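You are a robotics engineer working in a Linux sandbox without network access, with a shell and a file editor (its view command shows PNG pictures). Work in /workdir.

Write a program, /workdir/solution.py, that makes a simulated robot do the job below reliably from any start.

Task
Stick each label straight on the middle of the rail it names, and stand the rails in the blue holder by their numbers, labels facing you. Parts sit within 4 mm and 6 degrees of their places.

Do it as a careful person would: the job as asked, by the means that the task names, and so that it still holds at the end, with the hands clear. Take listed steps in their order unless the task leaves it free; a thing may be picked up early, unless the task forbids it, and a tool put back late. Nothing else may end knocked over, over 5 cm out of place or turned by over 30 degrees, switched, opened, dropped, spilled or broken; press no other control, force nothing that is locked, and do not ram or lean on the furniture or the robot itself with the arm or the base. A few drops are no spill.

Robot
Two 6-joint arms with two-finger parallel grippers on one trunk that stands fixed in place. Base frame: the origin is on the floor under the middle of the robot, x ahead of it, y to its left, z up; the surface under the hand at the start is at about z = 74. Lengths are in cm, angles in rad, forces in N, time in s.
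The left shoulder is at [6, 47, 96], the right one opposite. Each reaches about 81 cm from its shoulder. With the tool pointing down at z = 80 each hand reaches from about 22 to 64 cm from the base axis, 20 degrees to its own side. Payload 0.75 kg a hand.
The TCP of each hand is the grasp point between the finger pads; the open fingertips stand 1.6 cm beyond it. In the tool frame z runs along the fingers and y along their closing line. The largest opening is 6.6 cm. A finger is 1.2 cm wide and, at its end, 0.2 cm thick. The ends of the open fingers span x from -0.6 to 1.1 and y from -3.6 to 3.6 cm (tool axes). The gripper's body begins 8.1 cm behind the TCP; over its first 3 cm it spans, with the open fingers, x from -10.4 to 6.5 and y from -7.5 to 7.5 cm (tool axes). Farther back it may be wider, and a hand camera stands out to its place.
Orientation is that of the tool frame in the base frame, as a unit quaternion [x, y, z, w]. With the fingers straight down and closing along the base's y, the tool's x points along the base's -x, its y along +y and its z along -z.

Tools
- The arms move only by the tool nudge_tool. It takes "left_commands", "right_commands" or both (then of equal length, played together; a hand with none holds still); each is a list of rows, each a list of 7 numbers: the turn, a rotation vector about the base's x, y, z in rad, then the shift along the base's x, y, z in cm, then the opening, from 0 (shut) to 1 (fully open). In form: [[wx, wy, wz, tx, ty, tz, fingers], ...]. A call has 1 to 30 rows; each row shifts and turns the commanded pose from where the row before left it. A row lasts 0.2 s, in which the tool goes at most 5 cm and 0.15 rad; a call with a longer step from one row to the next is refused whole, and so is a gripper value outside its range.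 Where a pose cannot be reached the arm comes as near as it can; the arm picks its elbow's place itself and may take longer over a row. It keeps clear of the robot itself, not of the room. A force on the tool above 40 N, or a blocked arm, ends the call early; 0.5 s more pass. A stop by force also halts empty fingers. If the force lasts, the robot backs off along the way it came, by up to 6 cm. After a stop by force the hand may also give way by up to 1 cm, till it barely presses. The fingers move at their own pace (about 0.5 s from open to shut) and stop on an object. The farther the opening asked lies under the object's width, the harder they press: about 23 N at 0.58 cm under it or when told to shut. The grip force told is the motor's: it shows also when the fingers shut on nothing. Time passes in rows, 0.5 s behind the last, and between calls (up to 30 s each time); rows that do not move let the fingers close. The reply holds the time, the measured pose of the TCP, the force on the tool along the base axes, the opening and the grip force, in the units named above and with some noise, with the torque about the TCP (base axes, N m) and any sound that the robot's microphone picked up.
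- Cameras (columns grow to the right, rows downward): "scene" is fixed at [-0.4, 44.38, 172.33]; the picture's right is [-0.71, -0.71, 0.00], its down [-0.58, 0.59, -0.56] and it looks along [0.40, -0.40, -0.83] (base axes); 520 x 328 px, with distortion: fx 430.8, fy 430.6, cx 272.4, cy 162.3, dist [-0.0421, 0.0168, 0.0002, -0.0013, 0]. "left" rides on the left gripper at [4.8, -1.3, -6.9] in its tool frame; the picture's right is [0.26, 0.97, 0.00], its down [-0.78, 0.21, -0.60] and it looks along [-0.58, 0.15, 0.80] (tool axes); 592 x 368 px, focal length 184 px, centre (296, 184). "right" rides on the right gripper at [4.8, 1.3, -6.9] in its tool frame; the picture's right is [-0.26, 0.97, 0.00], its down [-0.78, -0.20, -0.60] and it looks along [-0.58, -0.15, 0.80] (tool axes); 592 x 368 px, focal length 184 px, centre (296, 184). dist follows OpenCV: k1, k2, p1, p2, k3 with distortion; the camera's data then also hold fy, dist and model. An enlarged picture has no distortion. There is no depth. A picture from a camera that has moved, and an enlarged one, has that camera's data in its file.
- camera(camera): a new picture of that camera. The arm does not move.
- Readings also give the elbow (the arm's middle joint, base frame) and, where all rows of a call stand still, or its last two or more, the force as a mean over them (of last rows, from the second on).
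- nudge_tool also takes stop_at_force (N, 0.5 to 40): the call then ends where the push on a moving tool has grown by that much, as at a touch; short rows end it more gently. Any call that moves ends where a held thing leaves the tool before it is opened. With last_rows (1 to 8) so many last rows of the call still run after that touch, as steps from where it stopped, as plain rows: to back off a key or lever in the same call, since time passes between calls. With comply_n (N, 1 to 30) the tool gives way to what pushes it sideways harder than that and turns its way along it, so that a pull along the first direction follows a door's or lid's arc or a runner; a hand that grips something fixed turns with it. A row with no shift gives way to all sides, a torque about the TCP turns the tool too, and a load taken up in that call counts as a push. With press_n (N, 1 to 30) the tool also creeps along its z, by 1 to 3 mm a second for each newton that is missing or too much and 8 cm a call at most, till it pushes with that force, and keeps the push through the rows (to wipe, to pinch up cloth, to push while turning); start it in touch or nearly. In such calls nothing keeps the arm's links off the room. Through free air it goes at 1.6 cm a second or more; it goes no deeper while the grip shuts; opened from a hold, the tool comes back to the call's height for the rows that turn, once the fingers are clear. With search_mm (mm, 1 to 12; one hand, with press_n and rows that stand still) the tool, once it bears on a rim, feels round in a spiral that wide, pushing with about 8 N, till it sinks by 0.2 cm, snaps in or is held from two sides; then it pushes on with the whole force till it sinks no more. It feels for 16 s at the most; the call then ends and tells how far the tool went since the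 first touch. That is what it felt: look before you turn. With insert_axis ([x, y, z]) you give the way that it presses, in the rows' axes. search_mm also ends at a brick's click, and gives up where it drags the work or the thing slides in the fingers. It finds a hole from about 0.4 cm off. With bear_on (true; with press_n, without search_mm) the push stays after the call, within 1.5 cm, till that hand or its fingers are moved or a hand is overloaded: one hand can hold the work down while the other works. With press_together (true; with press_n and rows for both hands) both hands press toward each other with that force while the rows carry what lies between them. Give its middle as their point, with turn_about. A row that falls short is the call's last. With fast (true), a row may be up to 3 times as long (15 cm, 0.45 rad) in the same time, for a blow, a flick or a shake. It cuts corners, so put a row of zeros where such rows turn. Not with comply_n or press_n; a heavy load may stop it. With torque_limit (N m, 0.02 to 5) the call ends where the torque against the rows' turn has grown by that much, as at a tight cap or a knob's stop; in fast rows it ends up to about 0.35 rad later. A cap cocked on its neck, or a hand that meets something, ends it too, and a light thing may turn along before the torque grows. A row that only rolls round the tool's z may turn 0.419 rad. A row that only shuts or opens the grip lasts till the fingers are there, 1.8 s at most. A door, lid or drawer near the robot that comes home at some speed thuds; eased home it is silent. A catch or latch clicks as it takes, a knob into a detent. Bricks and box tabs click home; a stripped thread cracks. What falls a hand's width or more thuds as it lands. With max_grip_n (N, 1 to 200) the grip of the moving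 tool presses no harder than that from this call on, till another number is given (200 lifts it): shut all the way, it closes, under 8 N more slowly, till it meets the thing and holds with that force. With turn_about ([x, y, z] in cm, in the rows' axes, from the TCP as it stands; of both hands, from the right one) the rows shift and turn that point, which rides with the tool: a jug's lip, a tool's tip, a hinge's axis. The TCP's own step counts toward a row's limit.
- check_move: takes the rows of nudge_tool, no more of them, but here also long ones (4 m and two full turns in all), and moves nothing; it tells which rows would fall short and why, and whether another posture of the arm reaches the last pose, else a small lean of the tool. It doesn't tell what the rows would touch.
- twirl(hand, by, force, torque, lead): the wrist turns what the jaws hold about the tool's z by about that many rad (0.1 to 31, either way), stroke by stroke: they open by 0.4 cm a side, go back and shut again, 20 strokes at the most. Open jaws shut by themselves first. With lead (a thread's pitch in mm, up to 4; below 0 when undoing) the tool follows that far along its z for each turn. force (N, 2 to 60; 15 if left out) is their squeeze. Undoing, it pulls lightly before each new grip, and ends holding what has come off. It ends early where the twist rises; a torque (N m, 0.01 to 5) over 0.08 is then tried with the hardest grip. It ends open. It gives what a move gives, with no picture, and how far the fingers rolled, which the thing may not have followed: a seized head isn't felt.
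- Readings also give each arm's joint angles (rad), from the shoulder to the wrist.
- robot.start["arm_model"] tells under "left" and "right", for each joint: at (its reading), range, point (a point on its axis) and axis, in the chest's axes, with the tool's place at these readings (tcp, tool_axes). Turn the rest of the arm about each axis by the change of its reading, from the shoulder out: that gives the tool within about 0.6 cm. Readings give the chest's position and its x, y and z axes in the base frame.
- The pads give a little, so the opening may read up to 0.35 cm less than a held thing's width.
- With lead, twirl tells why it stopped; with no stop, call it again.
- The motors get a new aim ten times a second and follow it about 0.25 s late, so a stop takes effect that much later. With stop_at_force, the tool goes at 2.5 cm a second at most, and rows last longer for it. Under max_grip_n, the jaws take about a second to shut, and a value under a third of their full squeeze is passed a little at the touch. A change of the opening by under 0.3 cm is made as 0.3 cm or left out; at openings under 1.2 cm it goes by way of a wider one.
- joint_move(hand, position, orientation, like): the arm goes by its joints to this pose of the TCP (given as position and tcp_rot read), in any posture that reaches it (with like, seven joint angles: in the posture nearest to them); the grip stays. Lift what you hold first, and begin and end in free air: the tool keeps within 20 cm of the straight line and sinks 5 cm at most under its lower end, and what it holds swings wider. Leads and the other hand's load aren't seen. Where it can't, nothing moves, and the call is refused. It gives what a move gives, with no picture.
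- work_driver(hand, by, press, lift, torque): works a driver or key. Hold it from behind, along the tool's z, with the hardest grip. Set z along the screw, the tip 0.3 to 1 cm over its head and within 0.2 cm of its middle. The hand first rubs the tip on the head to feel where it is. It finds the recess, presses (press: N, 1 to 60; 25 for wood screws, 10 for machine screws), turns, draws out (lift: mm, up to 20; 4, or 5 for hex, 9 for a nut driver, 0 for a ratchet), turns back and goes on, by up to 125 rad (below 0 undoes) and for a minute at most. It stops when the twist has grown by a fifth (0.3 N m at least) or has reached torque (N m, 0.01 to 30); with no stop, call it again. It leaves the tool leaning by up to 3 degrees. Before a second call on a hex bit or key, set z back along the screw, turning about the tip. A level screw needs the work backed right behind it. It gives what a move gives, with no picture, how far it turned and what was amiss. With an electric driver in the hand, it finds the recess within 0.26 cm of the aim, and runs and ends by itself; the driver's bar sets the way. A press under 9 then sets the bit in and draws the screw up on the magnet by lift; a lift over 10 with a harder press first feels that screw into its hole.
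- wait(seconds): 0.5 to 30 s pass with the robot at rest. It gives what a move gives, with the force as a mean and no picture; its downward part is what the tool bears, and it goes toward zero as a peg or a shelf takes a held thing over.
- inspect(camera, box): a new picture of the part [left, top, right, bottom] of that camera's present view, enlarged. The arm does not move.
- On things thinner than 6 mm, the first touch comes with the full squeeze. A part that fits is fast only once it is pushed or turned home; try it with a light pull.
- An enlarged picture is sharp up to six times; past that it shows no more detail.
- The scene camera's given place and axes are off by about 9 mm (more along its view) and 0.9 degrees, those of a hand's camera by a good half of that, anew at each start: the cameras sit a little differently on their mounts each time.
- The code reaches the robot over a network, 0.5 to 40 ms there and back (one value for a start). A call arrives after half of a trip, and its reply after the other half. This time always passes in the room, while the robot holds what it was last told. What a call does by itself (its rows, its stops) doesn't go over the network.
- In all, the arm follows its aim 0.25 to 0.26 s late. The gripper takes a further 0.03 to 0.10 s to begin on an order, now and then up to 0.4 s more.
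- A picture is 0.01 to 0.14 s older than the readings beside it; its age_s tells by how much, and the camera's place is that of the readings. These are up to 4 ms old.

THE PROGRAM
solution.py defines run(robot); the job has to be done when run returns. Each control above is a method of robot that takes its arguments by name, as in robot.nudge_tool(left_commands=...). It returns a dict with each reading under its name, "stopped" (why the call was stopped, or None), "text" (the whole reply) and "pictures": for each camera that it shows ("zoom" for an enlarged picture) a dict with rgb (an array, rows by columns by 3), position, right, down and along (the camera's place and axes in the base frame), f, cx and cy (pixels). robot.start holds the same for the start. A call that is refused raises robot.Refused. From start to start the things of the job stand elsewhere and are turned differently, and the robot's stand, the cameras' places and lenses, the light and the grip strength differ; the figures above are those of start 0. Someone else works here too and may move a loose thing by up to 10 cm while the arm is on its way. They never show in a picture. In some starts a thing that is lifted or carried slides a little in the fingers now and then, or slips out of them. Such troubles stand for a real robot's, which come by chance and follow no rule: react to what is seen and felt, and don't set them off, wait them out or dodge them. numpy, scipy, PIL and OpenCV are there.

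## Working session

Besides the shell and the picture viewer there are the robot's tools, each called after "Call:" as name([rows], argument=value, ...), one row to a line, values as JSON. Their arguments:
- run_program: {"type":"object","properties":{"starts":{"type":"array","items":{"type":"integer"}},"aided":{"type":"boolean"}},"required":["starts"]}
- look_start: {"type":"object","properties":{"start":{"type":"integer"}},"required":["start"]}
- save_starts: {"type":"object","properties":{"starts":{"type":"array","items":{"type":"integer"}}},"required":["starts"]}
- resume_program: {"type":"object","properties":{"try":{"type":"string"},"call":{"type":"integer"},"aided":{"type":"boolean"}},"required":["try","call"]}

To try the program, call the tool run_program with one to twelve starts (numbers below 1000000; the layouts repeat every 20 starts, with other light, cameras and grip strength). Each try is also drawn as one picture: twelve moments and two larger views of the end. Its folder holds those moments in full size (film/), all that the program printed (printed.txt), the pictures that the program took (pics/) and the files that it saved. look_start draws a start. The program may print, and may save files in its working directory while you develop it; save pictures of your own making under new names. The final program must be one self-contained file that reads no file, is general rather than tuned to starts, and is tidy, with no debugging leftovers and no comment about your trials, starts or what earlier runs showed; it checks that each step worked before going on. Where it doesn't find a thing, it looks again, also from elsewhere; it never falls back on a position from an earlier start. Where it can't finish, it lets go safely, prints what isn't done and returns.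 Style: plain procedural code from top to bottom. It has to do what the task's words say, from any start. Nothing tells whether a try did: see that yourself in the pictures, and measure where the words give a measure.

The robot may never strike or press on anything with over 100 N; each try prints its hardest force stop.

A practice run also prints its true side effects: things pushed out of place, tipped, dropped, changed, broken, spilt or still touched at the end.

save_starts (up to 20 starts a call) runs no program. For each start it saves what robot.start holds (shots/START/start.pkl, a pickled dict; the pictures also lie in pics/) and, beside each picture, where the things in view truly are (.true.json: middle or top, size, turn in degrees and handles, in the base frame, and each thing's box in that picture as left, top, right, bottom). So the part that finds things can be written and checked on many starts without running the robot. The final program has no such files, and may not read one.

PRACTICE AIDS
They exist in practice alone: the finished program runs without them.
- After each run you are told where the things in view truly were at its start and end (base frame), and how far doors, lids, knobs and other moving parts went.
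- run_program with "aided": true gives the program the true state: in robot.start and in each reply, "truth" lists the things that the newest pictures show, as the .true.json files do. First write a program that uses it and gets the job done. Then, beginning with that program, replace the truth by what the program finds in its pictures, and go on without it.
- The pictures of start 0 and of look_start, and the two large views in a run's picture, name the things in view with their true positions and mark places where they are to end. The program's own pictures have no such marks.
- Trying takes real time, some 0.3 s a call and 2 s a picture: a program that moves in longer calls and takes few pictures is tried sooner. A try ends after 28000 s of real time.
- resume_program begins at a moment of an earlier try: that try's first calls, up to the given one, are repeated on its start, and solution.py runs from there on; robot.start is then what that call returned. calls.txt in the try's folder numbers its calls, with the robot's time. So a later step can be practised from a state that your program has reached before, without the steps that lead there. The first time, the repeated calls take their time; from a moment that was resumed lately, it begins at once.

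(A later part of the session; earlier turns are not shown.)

```bash
cd /workdir && cat src/b_see.py src/c_things.py
```

```text
# ---------------------------------------------------------------- edges in pictures

FINGER_EDGES = [((0.83, 0.16, 1.6), (1.67, 1.9, -2.5), 20), ((0.85, 0.01, 1.5), (-0.124, 0, 1.47), 8),
                ((-0.124, 0, 1.47), (-1.718, 0.434, -2.995), 20)]
FINGER_HULLS = [[(0.85, 0, 1.55), (0.83, 0.16, 1.6), (-0.15, 0, 1.5), (1.67, 1.9, -2.5), (1.65, 0.4, -2.5),
                 (-3.05, 0.8, -6.7), (-3.05, 3, -6.7), (2.05, 2.8, -4.5)],
                [(1.65, 0.4, -2.5), (1.75, 2.4, -2.7), (2.65, 0.5, -3.6), (2.65, 2.4, -3.6), (2.95, 0.6, -4.4),
                 (2.95, 2.5, -4.4), (2.75, 0.7, -6), (2.75, 2.7, -6), (-1.25, 0.7, -6.7), (-1.25, 3, -6.7)]]


def camera_frame(picture):
    U, _, V = np.linalg.svd(np.stack([picture["right"], picture["down"], picture["along"]], 1))
    return frame(U @ V, picture["position"])


def look(hand, box=None):
    """A picture of the hand's camera, or an enlarged part of its view."""
    if box is None:
        picture = S["robot"].camera(camera=hand)["pictures"][hand]
    else:
        picture = S["robot"].inspect(camera=hand, box=[int(v) for v in box])["pictures"]["zoom"]
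    q = joints(hand)
    view = dict(picture, hand=hand, q=q, gap=gap(hand),
                read=camera_frame(picture) @ inv(S["mount"][hand]) @ inv(forward(hand, q)),
                light=cv2.GaussianBlur(picture["rgb"].astype(np.float32), (0, 0), 0.7) + 12)
    view["hidden"] = finger_mask(view)
    log_view(view)  # DEV
    return view


def mount(hand, x=None):
    e = value(hand + " camera", x)
    return S["mount"][hand] @ small_move(e)


def camera_pose(view, x=None):
    hand, q = view["hand"], view["q"]
    return view["read"] @ forward(hand, q + joint_errors(hand, q, x)) @ mount(hand, x)


def pixels(view, points):
    """Where points given in the camera's axes appear."""
    depth = np.maximum(points[..., 2:], 0.5)
    return view["f"] * points[..., :2] / depth + [view["cx"] - 0.5, view["cy"] - 0.5]


def sample(image, uv, outside=None):
    uv = uv.astype(np.float32)
    border = cv2.BORDER_REPLICATE if outside is None else cv2.BORDER_CONSTANT
    return cv2.remap(image, uv[..., 0], uv[..., 1], cv2.INTER_LINEAR, borderMode=border, borderValue=outside or 0)


def on_finger(points, side, opening):
    return (np.array(points, float) + [0, opening / 2, 0]) * [1, side, 1]


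def cover(view, mask, points, grow=0):
    """Paint the outline of points given in the camera's axes into a mask."""
    hull = cv2.convexHull(np.clip(pixels(view, points), -20000, 20000).astype(np.int32))
    cv2.fillConvexPoly(mask, hull, 1)
    if grow:
        cv2.polylines(mask, [hull], True, 1, int(2 * grow * view["f"] / 184) + 1)


def finger_mask(view):
    mask = np.zeros(view["rgb"].shape[:2], np.uint8)
    for side in (1, -1):
        for hull in FINGER_HULLS:
            cover(view, mask, apply(inv(mount(view["hand"])), on_finger(hull, side, view["gap"])), 2.5)
    return mask


def edge(a, b, inside, sign, count):
    """Points on an edge; each row: place, direction, way to the inside, +1 / -1 / 0 for a
    brighter / darker / unknown inside."""
    a, b = np.array(a, float), np.array(b, float)
    along = unit(b - a)
    inward = unit(inside - a - ((inside - a) @ along) * along)
    return np.array([np.r_[a + (b - a) * (k + 0.5) / count, along, inward, sign] for k in range(count)])


def outline(corners, sign, spacing=0.25, sides=(0, 1, 2, 3)):
    C = np.array(corners, float)
    return np.vstack([edge(C[k], C[(k + 1) % 4], C.mean(0), sign, max(2, int(norm(C[k] - C[(k + 1) % 4]) / spacing)))
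                      for k in sides])


def rectangle(x0, x1, y0, y1, z=0):
    return [(x0, y0, z), (x1, y0, z), (x1, y1, z), (x0, y1, z)]


def moved(model, T):
    return np.c_[apply(T, model[:, :3]), model[:, 3:6] @ T[:3, :3].T, model[:, 6:9] @ T[:3, :3].T, model[:, 9]]


def find_edges(view, model, T, radius, hidden):
    """The strongest edge across each model point: its place, normal, weight, and if it's in sight."""
    points = apply(T, model[:, :3])
    uv = pixels(view, points)
    along = pixels(view, apply(T, model[:, :3] + 0.01 * model[:, 3:6])) - uv
    along /= norm(along, axis=1)[:, None] + 1e-9
    normal = np.c_[-along[:, 1], along[:, 0]]
    inward = pixels(view, apply(T, model[:, :3] + 0.01 * model[:, 6:9])) - uv
    normal *= np.where((inward * normal).sum(1) < 0, -1, 1)[:, None]
    s = np.arange(-radius - 1, radius + 1.01, 0.5)
    across = uv[:, None] + s[None, :, None] * normal[:, None]
    profile = np.mean([sample(view["light"], across + k * along[:, None]) for k in (-3, -1.5, 0, 1.5, 3)], axis=0)
    slope, s = (profile[:, 4:] - profile[:, :-4]) / profile.mean(1, keepdims=True), s[2:-2]
    greenness = slope @ np.float32((-0.5, 1, -0.5))
    strength = np.where(model[:, 9:] * slope.mean(2) < 0, 0, np.sqrt((slope ** 2).mean(2) + 1.5 * greenness ** 2))
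    low, mid, high = strength[:, :-2], strength[:, 1:-1], strength[:, 2:]
    peaks = np.sqrt(mid) * (mid >= np.maximum(low, high)) * (1 - 0.4 * (s[1:-1] / radius) ** 2)
    best = (np.arange(len(model)), peaks.argmax(1))
    low, mid, high = low[best], mid[best], high[best]
    offset = s[1:-1][best[1]] + 0.25 * np.clip((low - high) / np.minimum(low - 2 * mid + high, -1e-6), -1, 1)
    found = uv + offset[:, None] * normal
    size = np.array(view["rgb"].shape[1::-1])
    seen = (uv > 2).all(1) & (uv < size - 3).all(1) & (points[:, 2] > 1)
    if hidden is not None:
        seen &= sample(hidden, np.stack([uv, found], 1)).max(1) == 0
    return found, normal, seen * (peaks[best] > 0) * np.clip((mid - 0.025) / 0.08, 0, 1), seen


def fit_edges(view, model, expected, spread, radii, hidden, start=None):
    """The pose, in the camera's axes, that lays the model on the picture's edges.  spread is the
    covariance of the expected pose."""
    T, stiffness = (expected if start is None else start), inv(spread)
    for radius in radii:
        found, normal, weight, seen = find_edges(view, model, T, radius, hidden)
        for share in (0.6, 0.4, 0.3, 0.25):
            points = apply(T, model[:, :3])
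            error = ((pixels(view, points) - found) * normal).sum(1)
            depth = np.maximum(points[:, 2:], 0.5)
            slope = (np.c_[normal, -(normal * points[:, :2]).sum(1) / depth[:, 0]] * view["f"] / depth) @ T[:3, :3]
            J = np.c_[slope, np.cross(model[:, :3], slope)]
            scale = max(0.7, radius * share)
            w = weight / (1 + (error / scale) ** 2) ** 2 / (4 * scale ** 2)
            information = J.T @ (J * w[:, None])
            T = T @ small_move(-np.linalg.solve(information + stiffness,
                                                J.T @ (w * error) + stiffness @ difference(expected, T)))
    good = (weight > 0.2) & (np.abs(error) < 1.2)
    return dict(pose=T, information=information, good=good, seen=seen, count=good.sum(),
                share=good.sum() / max(seen.sum(), 1))


def search_edges(view, model, expected, spread, hidden):
    """Like fit_edges, but from several first guesses where the expected pose is vague."""
    points = model[::7, :3]
    uv = pixels(view, apply(expected, points))
    inside = (uv > 0).all(1) & (uv < view["rgb"].shape[1::-1]).all(1)
    root, chance = np.linalg.cholesky(spread), np.random.default_rng(0)
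    guesses = [expected @ small_move(root @ chance.normal(size=6)) for _ in range(48)]
    blur = np.mean([norm(pixels(view, apply(T, points)) - uv, axis=1)[inside].mean() for T in guesses]
                   ) if inside.any() else 0
    radii = [r for r in (12, 8, 5) if r < 2.5 * blur + 3] + [3, 2, 2]
    best = fit_edges(view, model, expected, 4 * spread, radii, hidden)
    starts = [(expected, (3, 2, 2))] + [(T, radii) for T in guesses[:max(0, int(2 * blur - 6))]]
    for T, radii in starts:
        if best["share"] > 0.87 and best["count"] > 40:
            break
        best = max(best, fit_edges(view, model, expected, 4 * spread, radii, hidden, T), key=lambda f: f["count"])
    return best


def measure(view, model, pose_of, names, hidden, slack=(0.05, 0.003), least=(30, 0.55), accept=None):
    """Find a model near where the filter expects it in the picture, and learn from that."""
    if len(model) < least[0]:
        return False
    expected, H = sensitivity(pose_of, names, S["x"])
    floor = np.diag(np.repeat(slack, 3) ** 2)
    fit = search_edges(view, model, expected, H @ S["P"] @ H.T + 4 * floor, hidden)
    fit["noise"] = inv(fit["information"] + np.diag([0.01] * 3 + [1] * 3)) + floor
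    ok = (fit["count"] >= least[0] and fit["share"] >= least[1] and (accept is None or accept(fit))
          and learn(pose_of, names, fit["pose"], fit["noise"]))
    note(view, model, fit, names, ok)  # DEV
    return ok


def fingers_model(opening):
    return np.vstack([edge(*on_finger([a, b, (0.15, 0.6, -0.6)], side, opening), -1, count)[1:-1]
                      for side in (1, -1) for a, b, count in FINGER_EDGES])


def measure_fingers(view):
    hand = view["hand"]
    return measure(view, fingers_model(view["gap"]), lambda x: inv(mount(hand, x)), [hand + " camera"],
                   None, (0.015, 0.002), (50, 0.6))


# ---------------------------------------------------------------- the things

RAIL_LENGTH = {"grey": 15.0, "oak": 18.0, "white": 21.0, "walnut": 24.0}
RAIL_WIDTH, RAIL_THICKNESS = 5.5, 1.8
LABEL_PITCH, DISPENSER_HEIGHT = 6.0, 7.55
POCKET_PITCH, HOLDER_HEIGHT, POCKET_FLOOR = 7.17, 4.8, 0.8
SWATCH = (-0.07, 1.75, 1.07, 2.78)
LABEL_MODEL = np.vstack([outline(rectangle(-2, 2, -3, 3), 1), outline(rectangle(*SWATCH), -1)])
ON_FACE = shift(z=RAIL_THICKNESS / 2)
PLATFORM = (shift(-15, 0, 80.5), np.array([33.0, 60.0, 3.0]))       # the robot's own


def place(name, x=None):
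    """Frame of a thing on the table: x to its right, y along it or away from its front."""
    px, py, yaw = value(name, x)
    height = DISPENSER_HEIGHT if name == "dispenser" else 0 if name == "holder" else RAIL_THICKNESS / 2
    return shift(px, py, value("table", x)[0] + height) @ about_z(yaw)


def set_place(name, T, spread=(0.3, 0.3, 0.02)):
    add_unknown(name, [T[0, 3], T[1, 3], yaw_of(T[:2, 0])], spread)
    S["where"][name] = "table"


def label_slot(k):
    return shift((k - 1.5) * LABEL_PITCH)


def pocket(number, x=None):
    return place("holder", x) @ shift((number - 2.5) * POCKET_PITCH, 0, POCKET_FLOOR)


def standing(name, x=None):
    """Frame of a rail that stands in its pocket with the label to the front."""
    return pocket(S["number"][name], x) @ shift(z=RAIL_LENGTH[name] / 2) @ about_x(np.pi / 2)


def in_hand(x=None):
    """The held rail's frame in the tool's; it may have slid and turned between the pads."""
    pads = shift(*apply(S["grasp"], TIP - (0, 0, 0.7)))
    return inv(S["grasp"]) @ pads @ small_move(value("slip", x)) @ inv(pads)


def pose(name):
    where = S["where"][name]
    return place(name) if where == "table" else standing(name) if where == "holder" else tool_pose(where) @ in_hand()


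def shape(name):
    """The boxes that make up a thing: middle and half sizes."""
    if name == "holder":
        return [(shift(z=2.4), np.array([14.75, 2.0, 2.4])), (shift(z=0.4), np.array([17.2, 3.3, 0.4]))]
    if name == "dispenser":
        return [(shift(0, 4.15, -3.8), np.array([12.5, 4.75, 3.75]))]
    return [(np.eye(4), np.array([RAIL_WIDTH, RAIL_LENGTH[name], RAIL_THICKNESS]) / 2)]


def boxes(but=()):
    return [PLATFORM] + [(pose(name) @ B, half) for name in S["where"] if name not in but for B, half in shape(name)]


def corners(half):
    return np.array([(a, b, c) for a in (1, -1) for b in (1, -1) for c in (1, -1)]) * half


def blocked(eye, points, obstacles, grow):
    """Which points are hidden from the eye by one of the boxes."""
    hit = np.zeros(points.shape[:-1], bool)
    for B, half in obstacles:
        start = apply(inv(B), eye)
        way = apply(inv(B), points) - start + 1e-9
        near, far = (-np.sign(way) * (half + grow) - start) / way, (np.sign(way) * (half + grow) - start) / way
        hit |= np.maximum(near.max(-1), 0) < np.minimum(far.min(-1), 1)
    return hit


def model_of(name):
    """All the edges of a thing."""
    if name == "dispenser":
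        parts = [outline(rectangle(-11.95, 11.95, -0.6, 8.38), 1, 0.4, (1, 2, 3))]
        parts += [moved(LABEL_MODEL, T) for T in S["on liner"].values()]
    elif name == "holder":
        parts = [outline(rectangle(-14.73, 14.73, -2, 2, HOLDER_HEIGHT), 0, 0.5, (1, 2, 3)),
                 outline(rectangle(-17.2, 17.2, -3.3, 3.3, POCKET_FLOOR), 0, 0.8)]
        for k in range(4):
            middle = shift((k - 1.5) * POCKET_PITCH)
            parts += [moved(outline(rectangle(-3.11, 3.11, -1.21, 1.21, HOLDER_HEIGHT), -1, 0.35), middle),
                      moved(outline(rectangle(-1.53, 1.53, 1.12, 3.97, 2.0), 1), middle @ about_x(np.pi / 2))]
    else:
        ends = corners(shape(name)[0][1])
        parts = [edge(a, b, np.zeros(3), 0, int(norm(a - b) * (2.5 if a[1] != b[1] else 4)))[1:-1]
                 for a in ends for b in ends if (a != b).sum() == 1 and (a >= b).all()]
    return np.vstack(parts)


def with_label(name):
    """A thing's edges and those of its label, which tell its ends apart; on white only the swatch shows."""
    if name not in S["on rail"]:
        return model_of(name)
    label = outline(rectangle(*SWATCH), -1, 0.12) if name == "white" else LABEL_MODEL
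    return np.vstack([model_of(name), moved(label, S["on rail"][name])])


def in_sight(view, name, T, model):
    """The part of a thing's model that nothing hides when the thing is at T."""
    eye, points = camera_pose(view)[:3, 3], apply(T, model[:, :3])
    own = [(T @ B, half) for B, half in shape(name)]
    return model[~blocked(eye, points, own, -0.04) & ~blocked(eye, points, boxes([name]), 0.15)]


# ---------------------------------------------------------------- finding things by colour

# lightness, warmth and greenness (logarithms of colour ratios) less those of the table, and their spreads
COLOURS = {"table": ((-0.05, 0, 0), (0.4, 0.1, 0.03)), "walnut": ((-0.45, 0.25, -0.14), (0.25, 0.09, 0.04)),
           "white": ((0.62, 0, -0.095), (0.18, 0.12, 0.035)), "oak": ((0.06, 0.59, -0.055), (0.3, 0.12, 0.04)),
           "grey": ((-0.1, -0.045, -0.1), (0.22, 0.08, 0.03)), "holder": ((-0.3, -0.95, -0.17), (0.5, 0.22, 0.07))}
KINDS = list(COLOURS) + ["other", "unseen"]
CELL = 0.5
GRID = np.stack(np.meshgrid(np.arange(0, 90, CELL), np.arange(-90, 70, CELL)), -1)


def tones(light):
    r, g, b = np.moveaxis(np.log(light - 8), -1, 0)
    return np.stack([(r + g + b) / 3, r - b, g - (r + b) / 2], -1)


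def kinds(view):
    """For each pixel, the index in KINDS of what it looks like."""
    if "kinds" not in view:
        c = tones(cv2.GaussianBlur(view["light"], (0, 0), 1))
        green = (c[..., 2] > 0.055) & (np.abs(c[..., 1] - 0.1) < 0.3) & (view["hidden"] == 0)
        if green.mean() > 0.04:
            S["table tones"][view["hand"]] = np.median(c[green], axis=0)
        c = c - S["table tones"][view["hand"]]
        unlike = [norm((c - mean) / spread, axis=2) for mean, spread in COLOURS.values()]
        view["kinds"] = np.argmin(unlike + [np.full(green.shape, 2.7)], axis=0).astype(np.uint8)
        view["kinds"][view["hidden"] > 0] = KINDS.index("unseen")
    return view["kinds"]


def kinds_at(view, points):
    """The kinds that are seen at points given in the camera's axes."""
    uv = pixels(view, points).astype(np.float32)
    uv[points[..., 2] < 1] = -9
    return cv2.remap(kinds(view), uv[..., 0], uv[..., 1], cv2.INTER_NEAREST, borderValue=KINDS.index("unseen"))


def from_above(view, height, but):
    """The picture's kinds laid on a level plane over the table."""
    points = np.dstack([GRID, np.full(GRID.shape[:2], value("table")[0] + height)])
    C = camera_pose(view)
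    plan = kinds_at(view, apply(inv(C), points))
    slanting = norm(points - C[:3, 3], axis=2) > 2.2 * (C[2, 3] - points[0, 0, 2])
    plan[slanting | blocked(C[:3, 3], points, boxes(but), 0)] = KINDS.index("unseen")
    return plan


def spot(view, name):
    """Where in the picture a patch of the thing's colour and size lies; None if nowhere."""
    if name == "holder":
        kind, height, inner, outer = "holder", 3.0, (14.5, 1.8), (19.0, 5.0)
    elif name == "dispenser":
        kind, height, inner, outer = "white", DISPENSER_HEIGHT, (11.6, 4.2), (12.6, 5.1)
    else:
        half = shape(name)[0][1][:2]
        kind, height, inner, outer = name, RAIL_THICKNESS, half - 0.3, half + 0.7
    plan = from_above(view, height, [name])
    alike = (plan == KINDS.index(kind)).astype(np.float32)
    inside = 2 * alike - (plan != KINDS.index("unseen"))
    around = np.float32([{"table": 1, "oak": 0, "walnut": 0, "unseen": 0, kind: -2}.get(k, -1) for k in KINDS])[plan]
    if alike.sum() * CELL ** 2 < 1.5 * inner[0] * inner[1]:
        return None
    steps = np.arange(-44, 45) * CELL
    square, best = np.stack(np.meshgrid(steps, steps), -1), (1.0, None)
    for yaw in rad(np.arange(-180, 0, 4)):
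        local = square @ about_z(yaw)[:2, :2]
        off = np.abs(local)
        body, ring = (off < inner).all(2), (off < np.add(outer, 1.5)).all(2) & (off > outer).any(2)
        if name == "dispenser":
            ring &= local[..., 1] > -inner[1]       # the labels stand out there
        elif name in S["on rail"]:
            body &= (off > (2.3, 3.3)).any(2)
        filled, framed = cv2.filter2D(inside, -1, body / body.sum()), cv2.filter2D(around, -1, ring / ring.sum())
        score = (filled + framed) * (filled > 0.55) * (framed > 0.25)
        if score.max() > best[0]:
            best = score.max(), shift(*GRID.reshape(-1, 2)[score.argmax()]) @ about_z(yaw)
    if best[1] is None:
        return None
    return best[1] @ (shift(y=-3.7) if name == "dispenser" else np.eye(4))


def looks_like(view, name, T):
    """Whether the ends of a thing at T, in the camera's axes, would lie on pixels of its colour."""
    if name == "holder":
        kind, points = name, [(x, y, HOLDER_HEIGHT) for x in (11, 12, 13, 14) for y in (-1.6, 1.6)]
    elif name == "dispenser":
        kind, points = "white", [(x, y, 0) for x in (8, 9, 10, 11) for y in (4, 5, 6, 7.5)]
    else:
        kind, points = name, [(x, RAIL_LENGTH[name] / 2 - y, 0.9) for x in (-2, 0, 2) for y in (0.6, 1.4, 2.2, 3.5)]
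    points = apply(T, np.r_[points, np.multiply(points, (1, -1, 1) if name in RAIL_LENGTH else (-1, 1, 1))])
    C = camera_pose(view)
    seen = kinds_at(view, points[None])[0][~blocked(C[:3, 3], apply(C, points), boxes([name]), 0.3)]
    return (seen == KINDS.index(kind)).sum() >= 0.75 * (seen != KINDS.index("unseen")).sum()


def refine(view, name, fits=None):
    """Measure a thing near its known place; given a list, only put the fit in there."""
    def accept(fit):
        alike = looks_like(view, name, fit["pose"]) or (
            fits is None and fit["share"] > 0.85 and np.diag(fit["noise"])[:2].max() < 0.2 ** 2)
        if alike and fits is not None:
            fits.append(fit)
        return alike and fits is None

    hand, way = view["hand"], camera_pose(view)[:3, 3] - place(name)[:3, 3]
    model = in_sight(view, name, place(name), model_of(name) if fits is None else with_label(name))
    return way[2] > 0.45 * norm(way) and measure(
        view, model, lambda x: inv(camera_pose(view, x)) @ place(name, x),
        [hand, hand + " camera", name, "table"], view["hidden"], least=(60, 0.62), accept=accept)


def discover(view, name):
    """Look for a thing anywhere in the picture; if it isn't where it was, forget its old place."""
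    guess, hand, fits = spot(view, name), view["hand"], []
    if guess is None:
        return False
    known = S["where"].get(name) == "table"
    if known and name in RAIL_LENGTH and guess[:2, 0] @ place(name)[:2, 0] < 0:
        guess = guess @ about_z(np.pi)
    before = S["x"].copy(), S["P"].copy(), dict(S["index"]), dict(S["where"])
    for half_turn in (0, np.pi) if name in S["on rail"] else (0,):
        set_place(name, guess @ about_z(half_turn), (0.7, 0.7, 0.04))
        refine(view, name, fits)
    S["x"], S["P"], S["index"], S["where"] = before
    fit = max(fits, key=lambda f: f["count"], default=None)
    if fit is None or fit["share"] < 0.7:
        return False
    finding = (lambda x: inv(camera_pose(view, x)) @ place(name, x), [hand, hand + " camera", name, "table"],
               fit["pose"], fit["noise"])
    if not (known and learn(*finding)):
        set_place(name, camera_pose(view) @ fit["pose"], (5, 5, 0.3))
        learn(*finding)
    return True


def is_standing(view, name):
    """Whether a rail is seen in its pocket, where it may lean a little."""
    foot = shift(y=-RAIL_LENGTH[name] / 2)
    model = moved(in_sight(view, name, standing(name), model_of(name)), inv(foot))
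    if len(model) < 60:
        return False
    expected = inv(camera_pose(view)) @ standing(name) @ foot
    fit = search_edges(view, model, expected, np.diag(np.square((0.25, 0.2, 0.25, 0.03, 0.02, 0.015))), view["hidden"])
    off = difference(expected, fit["pose"])
    good = fit["count"] > 60 and fit["share"] > 0.82 and norm(off[:3]) < 1.2 and norm(off[3:]) < 0.17
    note(view, model, fit, ["standing"], good); say("standing", off.round(2), fit["count"], round(fit["share"], 2))  # DEV
    return good


def find(view, name):
    return (S["where"].get(name) == "table" and refine(view, name)) or discover(view, name)


def begin(robot):
    S.clear()
    S.update({"robot": robot, "reading": robot.start, "x": np.zeros(0), "P": np.zeros((0, 0)),
              "on liner": {k: label_slot(k) for k in range(4)}, "label in hand": None, "lost": set(),
              "to clutter": np.where(GRID[..., 0] < 50, 50 - GRID[..., 0], 0)})
    S.update({key: {} for key in ("index", "grip", "lag", "lead", "mount", "where", "on rail", "table tones")})
    add_unknown("table", [74.0], [0.15])
    for hand in HANDS:
        S["grip"][hand], S["lag"][hand], S["lead"][hand] = 1.0, FRICTION_LAG.copy(), np.zeros(6)
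        S["mount"][hand] = inv(forward(hand, joints(hand))) @ camera_frame(robot.start["pictures"][hand])
        S["table tones"][hand] = np.array([4.7, 0.1, 0.1])
        add_unknown(hand, np.zeros(8), [0.008, 0.012, 0.012, 0.03, 0.025, 0.05, 0.004, 0.006])
        add_unknown(hand + " camera", np.zeros(6), [0.3, 0.3, 0.7, 0.008, 0.008, 0.008])
```

```bash
cd /workdir && cat src/d_room.py src/e_survey.py
```

```text
# ---------------------------------------------------------------- keeping clear

# balls (x, y, z, radius) that fill a shut finger, the hand and a label held by its end
FINGER_BALLS = np.array([(0.05, 0.1, 1.4, 0.2), (0.7, 0.1, 1.4, 0.2), (-0.2, 0.3, 0.5, 0.3), (0.8, 0.35, 0.5, 0.35),
                         (-0.4, 0.5, -0.6, 0.45), (0.8, 0.6, -0.6, 0.55), (-0.7, 0.8, -2, 0.7), (0.9, 1, -2, 0.9),
                         (-1, 1.3, -4, 1.2), (1.5, 1.4, -4, 1.4), (-1.3, 1.6, -6.3, 1.6), (1.3, 1.6, -6.3, 1.6)])
HAND_BALLS = np.array([(x, y, -9.4, 1.7) for x in (-1, 1.2) for y in (-6.2, -3.7, -1.2, 1.2, 3.7, 6.2)]
                      + [(5.4, -1.3, -7.7, 1.6), (5.4, 1.3, -7.7, 1.6), (-8.6, 0, -11.9, 2.9), (-4.8, 0, -13, 2.4),
                         (0, 0, -12.5, 3.2), (0, 0, -16, 3.6), (0, 0, -20, 3.8)])
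LABEL_BALLS = np.array([(x, 0, z, 0.6) for x in (-1.2, 0.4, 2) for z in (2.6, 4.4, 6.2)])
CLUTTER_TOP = 101.0
WRIST_BEND = 0.25       # the wrist is kept this far from straight, where the robot can't steer it
EASY_RANGE = np.array([[-2.97, -1.73, 0.6, -2.97, WRIST_BEND, -2.97], [2.97, 1.15, 2.86, 2.97, 2.14, 2.97]])


def map_table(views):
    """From several pictures: how far each cell is from the table's rim, and from unknown things on it."""
    plans = np.array([from_above(view, 0, ()) for view in views])
    green = cv2.morphologyEx(np.uint8((plans == KINDS.index("table")).any(0)), cv2.MORPH_OPEN, np.ones((5, 5)))
    _, parts, sizes, _ = cv2.connectedComponentsWithStats(green)
    top = np.zeros_like(green)
    cv2.fillConvexPoly(top, cv2.convexHull(cv2.findNonZero(np.uint8(parts == 1 + sizes[1:, 4].argmax()))), 1)
    clutter = top * (1 - green) * (plans != KINDS.index("unseen")).any(0)
    clutter = cv2.morphologyEx(clutter, cv2.MORPH_OPEN, np.ones((9, 9)))
    S["to rim"], S["to clutter"] = (cv2.distanceTransform(m, cv2.DIST_L2, 5) * CELL for m in (top, 1 - clutter))


def on_map(name, points):
    cells = np.clip(np.rint((points[:, :2] - GRID[0, 0]) / CELL).astype(int), 0, np.array(GRID.shape[1::-1]) - 1)
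    return S[name][cells[:, 1], cells[:, 0]]


def rail_balls(name, T):
    end = RAIL_LENGTH[name] / 2 - 0.7
    middles = apply(T, [(x, y, 0) for x in (-2.05, 0, 2.05) for y in np.linspace(-end, end, int(end) + 2)])
    return np.c_[middles, np.full(len(middles), 0.9)]


def room(but=(), more=()):
    """The boxes to keep clear of, stacked for room_around."""
    frames, halves = zip(*boxes(but), *more)
    return inv(np.array(frames)), np.array(halves)


def room_around(balls, obstacles):
    """Each ball's distance from the boxes and from the unknown things."""
    frames, halves = obstacles
    points = balls[:, :3]
    out = np.abs(points @ frames[:, :3, :3].transpose(0, 2, 1) + frames[:, None, :3, 3]) - halves[:, None]
    to_boxes = (norm(np.maximum(out, 0), axis=2) + np.minimum(out.max(2), 0)).min(0)
    return np.minimum(to_boxes, np.maximum(on_map("to clutter", points), points[:, 2] - CLUTTER_TOP)) - balls[:, 3]


def clearance(hand, q, obstacles, opening, load=None):
    """How near the arm, and the balls that it carries, come to anything.  The fingers' ends may be at the table."""
    q = q + joint_errors(hand, q)
    T, shoulder = forward(hand, q), SHOULDER[hand]
    finger = FINGER_BALLS + (0, opening / 2, 0, 0)
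    tool = np.vstack([finger, finger * (1, -1, 1, 1), HAND_BALLS] + ([] if load is None else [load]))
    tool[:, :3] = apply(T, tool[:, :3])
    elbow = apply(shift(*shoulder) @ about_z(q[0]) @ about_y(q[1] + ELBOW_BEND), (0, 0, UPPER_ARM))
    forearm = np.c_[np.linspace(elbow, apply(T, (0, 0, -HAND)), 6), np.full(6, 3.6)]
    trunk = np.vstack([np.c_[np.linspace(shoulder, elbow, 7)[:6], [4.5, 4, 3.5, 3, 3, 3]], (*shoulder[:2], 87, 7)])
    to_self = norm(tool[:, None, :3] - trunk[:, :3], axis=2) - tool[:, 3:] - trunk[:, 3]
    body = tool[2 * len(finger):2 * len(finger) + len(HAND_BALLS)]
    lowest = min((body[:, 2] - body[:, 3]).min(), (tool[:, 2] - tool[:, 3]).min() + 1)
    return min(room_around(np.vstack([tool, forearm]), obstacles).min(), to_self.min(), lowest - value("table")[0])


def reach(hand, T):
    """Joint readings for a pose at which the arm works well; None if there are none."""
    q = joints_for(hand, T)
    return q if q is not None and (q > EASY_RANGE[0]).all() and (q < EASY_RANGE[1]).all() else None


def passable(hand, poses, obstacles, opening, least, load=None, step=2.5):
    """Whether the arm can go straight through the poses with more than the least clearance."""
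    if any(reach(hand, T) is None for T in poses):
        return False
    path = line(hand, [poses[0], *poses], step)
    return bool(path) and all(q[4] > WRIST_BEND and clearance(hand, q, obstacles, opening, load) > least for q in path)


def held_by(hand):
    return [name for name, where in S["where"].items() if where == hand]


def route(hand, goal, margin):
    """A joint path to a pose that keeps clear of everything, rising over things where needed."""
    held = held_by(hand)
    load = rail_balls(held[0], in_hand()) if held else LABEL_BALLS if S["label in hand"] and hand == "right" else None
    obstacles, opening = room(held), max(gap(hand), S["grip"][hand] * FULL_GAP)
    start, end = joints(hand), joints_for(hand, goal)
    if end is None:
        return None
    ends = [(forward(hand, q), clearance(hand, q, obstacles, opening, load)) for q in (start, end)]

    def clear(path):
        for q in path:
            T = forward(hand, q)
            needed = min([margin] + [near - 0.3 + 0.1 * norm(T[:3, 3] - E[:3, 3]) for E, near in ends])
            if q[4] < min(WRIST_BEND, start[4] - 0.05) or clearance(hand, q, obstacles, opening, load) < needed:
                return False
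        return True

    def by_joints(*stops):
        return [q for a, b in zip(stops, stops[1:])
                for q in np.linspace(a, b, int(np.abs((b - a) * (50, 50, 40, 20, 25, 12)).max() / 2.5) + 2)[1:]]

    here = tool_pose(hand)
    rises = sorted(((a, b) for a in (0, 4, 8, 14, 20) for b in (0, 4, 8, 14, 20)), key=sum)
    for a, b in rises if held else ():
        path = line(hand, [here, shift(z=a) @ here, shift(z=b) @ goal, goal], 2.5)
        if path and clear(path):
            return path
    for a, b in rises:
        up, down = line(hand, [here, shift(z=a) @ here]), line(hand, [shift(z=b) @ goal] * 2 + [goal])
        if up and down and clear(path := up + by_joints(up[-1], down[0]) + down):
            return path
    chance = np.random.default_rng(0)
    for _ in range(300):
        stops = [q + chance.normal((0, -0.3, -0.1, 0, 0.2, 0), (0.2, 0.2, 0.2, 0.3, 0.3, 0.3)) for q in (start, end)]
        stops = np.clip(stops, JOINT_RANGE[0] + 0.1, JOINT_RANGE[1] - 0.1)
        if clear(stops) and clear(path := by_joints(start, *stops, end)):
            return path
    return None


def travel(hand, goal, within=0.4, margin=2.0):
    path = route(hand, goal, margin)
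    if path is None:
        raise Trouble(f"the {hand} arm finds no free way")
    if not follow(hand, path, 2.6 if held_by(hand) else 4.5):
        raise Trouble(f"the {hand} arm was stopped on its way")
    settle(hand, path[-1], within)


# ---------------------------------------------------------------- looking round

# TCP (y toward the arm's own side), heading toward the middle, pitch and roll in degrees
LOOKOUTS = [((32, 15, 106), 20, 92, 0), ((36, 10, 104), 0, 92, -90), ((38, 33, 104), 0, 88, -90),
            ((40, 25, 104), 15, 75, 0), ((32, 47, 106), 0, 92, 0)]
MORE_LOOKOUTS = [((40, 55, 104), 0, 80, -90), ((34, 8, 100), 60, 85, 0), ((34, 25, 100), 0, 108, 0),
                 ((42, 40, 105), 10, 68, 0), ((42, 10, 104), 25, 72, 0), ((34, 30, 100), 30, 95, 90)]
FINGER_BOX = (148, 92, 444, 276)
THINGS = ("holder", "dispenser", *RAIL_LENGTH)
PRINT = np.array([(x, y, 0) for y in np.arange(1.0, 2.9, 0.1) for x in np.arange(-1.85, 1.9, 0.1)])
NUMERALS = {1: [[(0.15, 0.72), (0.52, 0.92), (0.52, 0.08)], [(0.12, 0.08), (0.92, 0.08)]],
            2: [[(0.14, 0.72), (0.27, 0.9), (0.7, 0.9), (0.84, 0.7), (0.66, 0.48), (0.14, 0.08), (0.9, 0.08)]],
            3: [[(0.14, 0.75), (0.3, 0.92), (0.7, 0.92), (0.83, 0.72), (0.6, 0.53), (0.38, 0.53), (0.7, 0.5),
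                 (0.86, 0.28), (0.7, 0.08), (0.28, 0.08), (0.1, 0.25)]],
            4: [[(0.7, 0.02), (0.7, 0.93), (0.1, 0.29), (0.98, 0.29)]]}


def lookout(hand, where, heading, pitch, roll):
    side = 1 if hand == "left" else -1
    return shift(where[0], side * where[1], where[2]) @ pointing(-side * rad(heading), rad(pitch), -side * rad(roll))


def park(hand):
    travel(hand, lookout(hand, *LOOKOUTS[-1]), 1.5)


def take_turn(hand):
    """The arms work one at a time: the other one waits over its own side."""
    if S.get("working") not in (hand, None):
        park(S["working"])
    S["working"] = hand


def scan(view, names):
    """Measure the named things in a picture, the known ones first; returns those that it shows."""
    return [name for name in sorted(names, key=lambda n: n not in S["where"]) if find(view, name)]


def survey():
    """Find everything, and learn on the way how the arms and cameras really sit."""
    for hand in HANDS:
        park(hand)
    views = []
    for lookouts in (LOOKOUTS, MORE_LOOKOUTS):
        for hand in ("right", "left"):
            for k, stand in enumerate(lookouts):
                if lookouts is MORE_LOOKOUTS and len(S["where"]) == len(THINGS):
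                    break
                take_turn(hand)
                travel(hand, lookout(hand, *stand), 1.5)
                if k < 4:
                    set_grip(hand, (3.5, FULL_GAP)[k % 2])
                    measure_fingers(look(hand, FINGER_BOX))
                    set_grip(hand, FULL_GAP)
                views.append(look(hand))
                scan(views[-1], THINGS)
    missing = [name for name in THINGS if name not in S["where"]]
    if "holder" in missing or "dispenser" in missing:
        raise Trouble("can't find the " + " or the ".join(missing))
    map_table(views)


def viewpoints(hand, point, distance):
    """Free poses from which the camera looks down at a point, the best first."""
    radial, obstacles = yaw_of(point - SHOULDER[hand]), room()
    load = LABEL_BALLS if S["label in hand"] and hand == "right" else None
    for pitch in (95, 80, 65):
        for heading, roll in ((0, 0), (0, 90), (0, -90), (45, 0), (-45, 0), (45, 90), (-45, -90)):
            T = shift(*point) @ pointing(radial + rad(heading), rad(pitch), rad(roll)) @ shift(z=-distance)
            if passable(hand, [T], obstacles, FULL_GAP, 3, load):
                yield T


def search(name, hands):
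    """Look for a thing that isn't where it was: from over its last place, then from all the lookouts."""
    last = place(name)[:3, 3] if name in S["index"] else np.array([35.0, 0, 75])
    stands = [(hand, T) for hand in hands for T in list(viewpoints(hand, last, 24))[:2]]
    stands += [(hand, lookout(hand, *stand)) for hand in hands for stand in LOOKOUTS + MORE_LOOKOUTS]
    for hand, T in stands:
        take_turn(hand)
        travel(hand, T, 1.5)
        view = look(hand)
        if discover(view, name):
            scan(view, [other for other, where in S["where"].items() if where == "table" and other != name])
            return
        if name in S["on rail"] and is_standing(view, name):
            S["where"][name] = "holder"
            return
    raise Trouble(f"can't find the {name}")


def doubt(name, by=0.5):
    """Allow for a thing having shifted a little."""
    i = S["index"][name]
    S["P"][i, i] += np.diag(np.square((by, by, by / 12)))


def sight(view, name):
    """Measure a thing afresh; True if the picture fixes its place well."""
    doubt(name)
    hand = view["hand"]
    if not find(view, name):
        return False
    _, H = sensitivity(lambda x: inv(camera_pose(view, x)) @ place(name, x), [hand, hand + " camera", name], S["x"])
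    return np.diag(H @ S["P"] @ H.T)[:2].max() < 0.15 ** 2


def best_match(cost):
    """The one-to-one pairing of rows with columns that costs least."""
    return min(permutations(range(len(cost))), key=lambda p: sum(row[k] for row, k in zip(cost, p)))


def label_patch(view, T, area):
    """The tones in a part of the label that lies at T."""
    x, y = np.meshgrid(np.linspace(*area[:2], 24), np.linspace(*area[2:], 32))
    return tones(sample(view["light"], pixels(view, apply(inv(camera_pose(view)) @ T, np.dstack([x, y, 0 * x])))))


def shades(view, points):
    """The lightness at points given in the camera's axes, and which of them are in sight."""
    uv = pixels(view, points)
    return sample(np.log(view["light"].mean(2)), uv), sample(view["hidden"], uv, 1) == 0


def copy_print(view, T):
    """The print on the upper part of the label that lies at T."""
    spread = np.diag(np.square((0.2, 0.2, 0.02, 0.005, 0.005, 0.01)))
    seen = fit_edges(view, LABEL_MODEL, inv(camera_pose(view)) @ T, spread, (3, 2, 2), view["hidden"])["pose"]
    return shades(view, apply(seen, [PRINT]))[0][0]


def match_print(view, name, T, tilts=(0,)):
    """Find the upper end of a label that lies near T, and may rise behind that end.  Returns its
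    x, y, turn and tilt from there, or None if it isn't seen."""
    end, across, back = inv(camera_pose(view)) @ T @ shift(y=3), PRINT[:, 0], PRINT[:, 1] - 3
    guesses = np.array(list(product(np.arange(-1, 1.1, 0.2), np.arange(-1.6, 1.7, 0.2), (-0.08, 0, 0.08), tilts)))
    steps = np.array(list(product((0, -1, 1), repeat=4))) * (0.1, 0.1, 0.04, 0.08 * (len(tilts) > 1))
    for k in range(14):
        x, y, yaw, tilt = guesses.T[..., None]
        c, s, along = np.cos(yaw), np.sin(yaw), back * np.cos(tilt)
        got, seen = shades(view, apply(end, np.dstack([x + c * across - s * along, y + s * across + c * along,
                                                       -back * np.sin(tilt)])))
        share = seen.mean(1, keepdims=True) + 1e-6
        a, b = ((v - (v * seen).mean(1, keepdims=True) / share) * seen for v in (got, S["print"][name]))
        likeness = (a * b).sum(1) / np.maximum(norm(a, axis=1), 0.25 * norm(b, axis=1) + 1e-6) / (norm(b, axis=1) + 1e-6)
        likeness *= np.minimum(share[:, 0] / 0.35, 1)
        best = guesses[likeness.argmax()]
        guesses = np.maximum(best + steps * 0.8 ** k, (-9, -9, -9, 0))
    say("match", name, best[:2].round(2), np.degrees(best[2:]).round(1), likeness.max().round(2))  # DEV
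    return best if likeness.max() > 0.75 else None


def read_labels(views):
    """Which rail each label names, by its swatch, and which number it bears."""
    numerals = []
    for strokes in NUMERALS.values():
        canvas = np.zeros((32, 24), np.uint8)
        cv2.polylines(canvas, [np.int32(np.multiply(s, (24, 32))) for s in strokes], False, 255, 4)
        numerals.append(cv2.GaussianBlur(np.float32(canvas), (0, 0), 1.5).ravel())
    colour_cost, number_cost, prints = np.zeros((4, 4)), np.zeros((4, 4)), []
    for k in range(4):
        T = place("dispenser") @ label_slot(k)
        clear = [view for view in views if (kinds_at(view, apply(
            inv(camera_pose(view)) @ T, [rectangle(-2, 2, 1, 3)])) != KINDS.index("unseen")).all()]
        if not clear:
            return False
        prints.append(np.mean([copy_print(view, T) for view in clear], axis=0))
        for view in clear:
            paper = np.median(label_patch(view, T, (-1.9, -1.7, -2.5, 2.5)), axis=(0, 1))
            swatch = np.median(label_patch(view, T, (0.3, 1.4, 1.4, 2.4)), axis=(0, 1)) - paper
            colour_cost[k] += [norm((swatch + COLOURS["white"][0] - COLOURS[name][0]) * (1, 2, 2))
                               for name in RAIL_LENGTH]
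            ink = -label_patch(view, T, (-1.62, -0.3, 1.1, 2.78))[..., 0].ravel()
            number_cost[k] -= np.corrcoef(ink, numerals)[0, 1:]
    names = [list(RAIL_LENGTH)[k] for k in best_match(colour_cost)]
    S["on liner"], S["print"] = {name: label_slot(k) for k, name in enumerate(names)}, dict(zip(names, prints))
    S["number"] = {name: k + 1 for name, k in zip(names, best_match(number_cost))}
    say(colour_cost.round(1).tolist(), number_cost.round(1).tolist(), S["number"])  # DEV
    return True


def study_labels():
    """Look closely at the labels from several sides, which also trues up the right arm."""
    take_turn("right")
    views = []
    for heading, pitch, roll, distance in ((0, 95, 0, 14), (35, 70, 0, 14), (-35, 75, 90, 14), (10, 75, 90, 9),
                                           (-35, 75, 0, 14), (0, 85, 0, 20), (0, 85, -90, 18), (0, 70, 0, 20)):
        T = place("dispenser") @ pointing(rad(90 + heading), rad(pitch), rad(roll)) @ shift(-2, 0, -distance)
        if passable("right", [T], room(), FULL_GAP, 2):
            travel("right", T, 1.0)
            before, view = place("dispenser"), look("right")
            if not find(view, "dispenser"):
                search("dispenser", ["right"])
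            views = views + [view] if norm(difference(before, place("dispenser"))[:2]) < 1.5 else []
            if len(views) >= 3 and read_labels(views):
                return
    if not read_labels(views):
        raise Trouble("can't read the labels")
```

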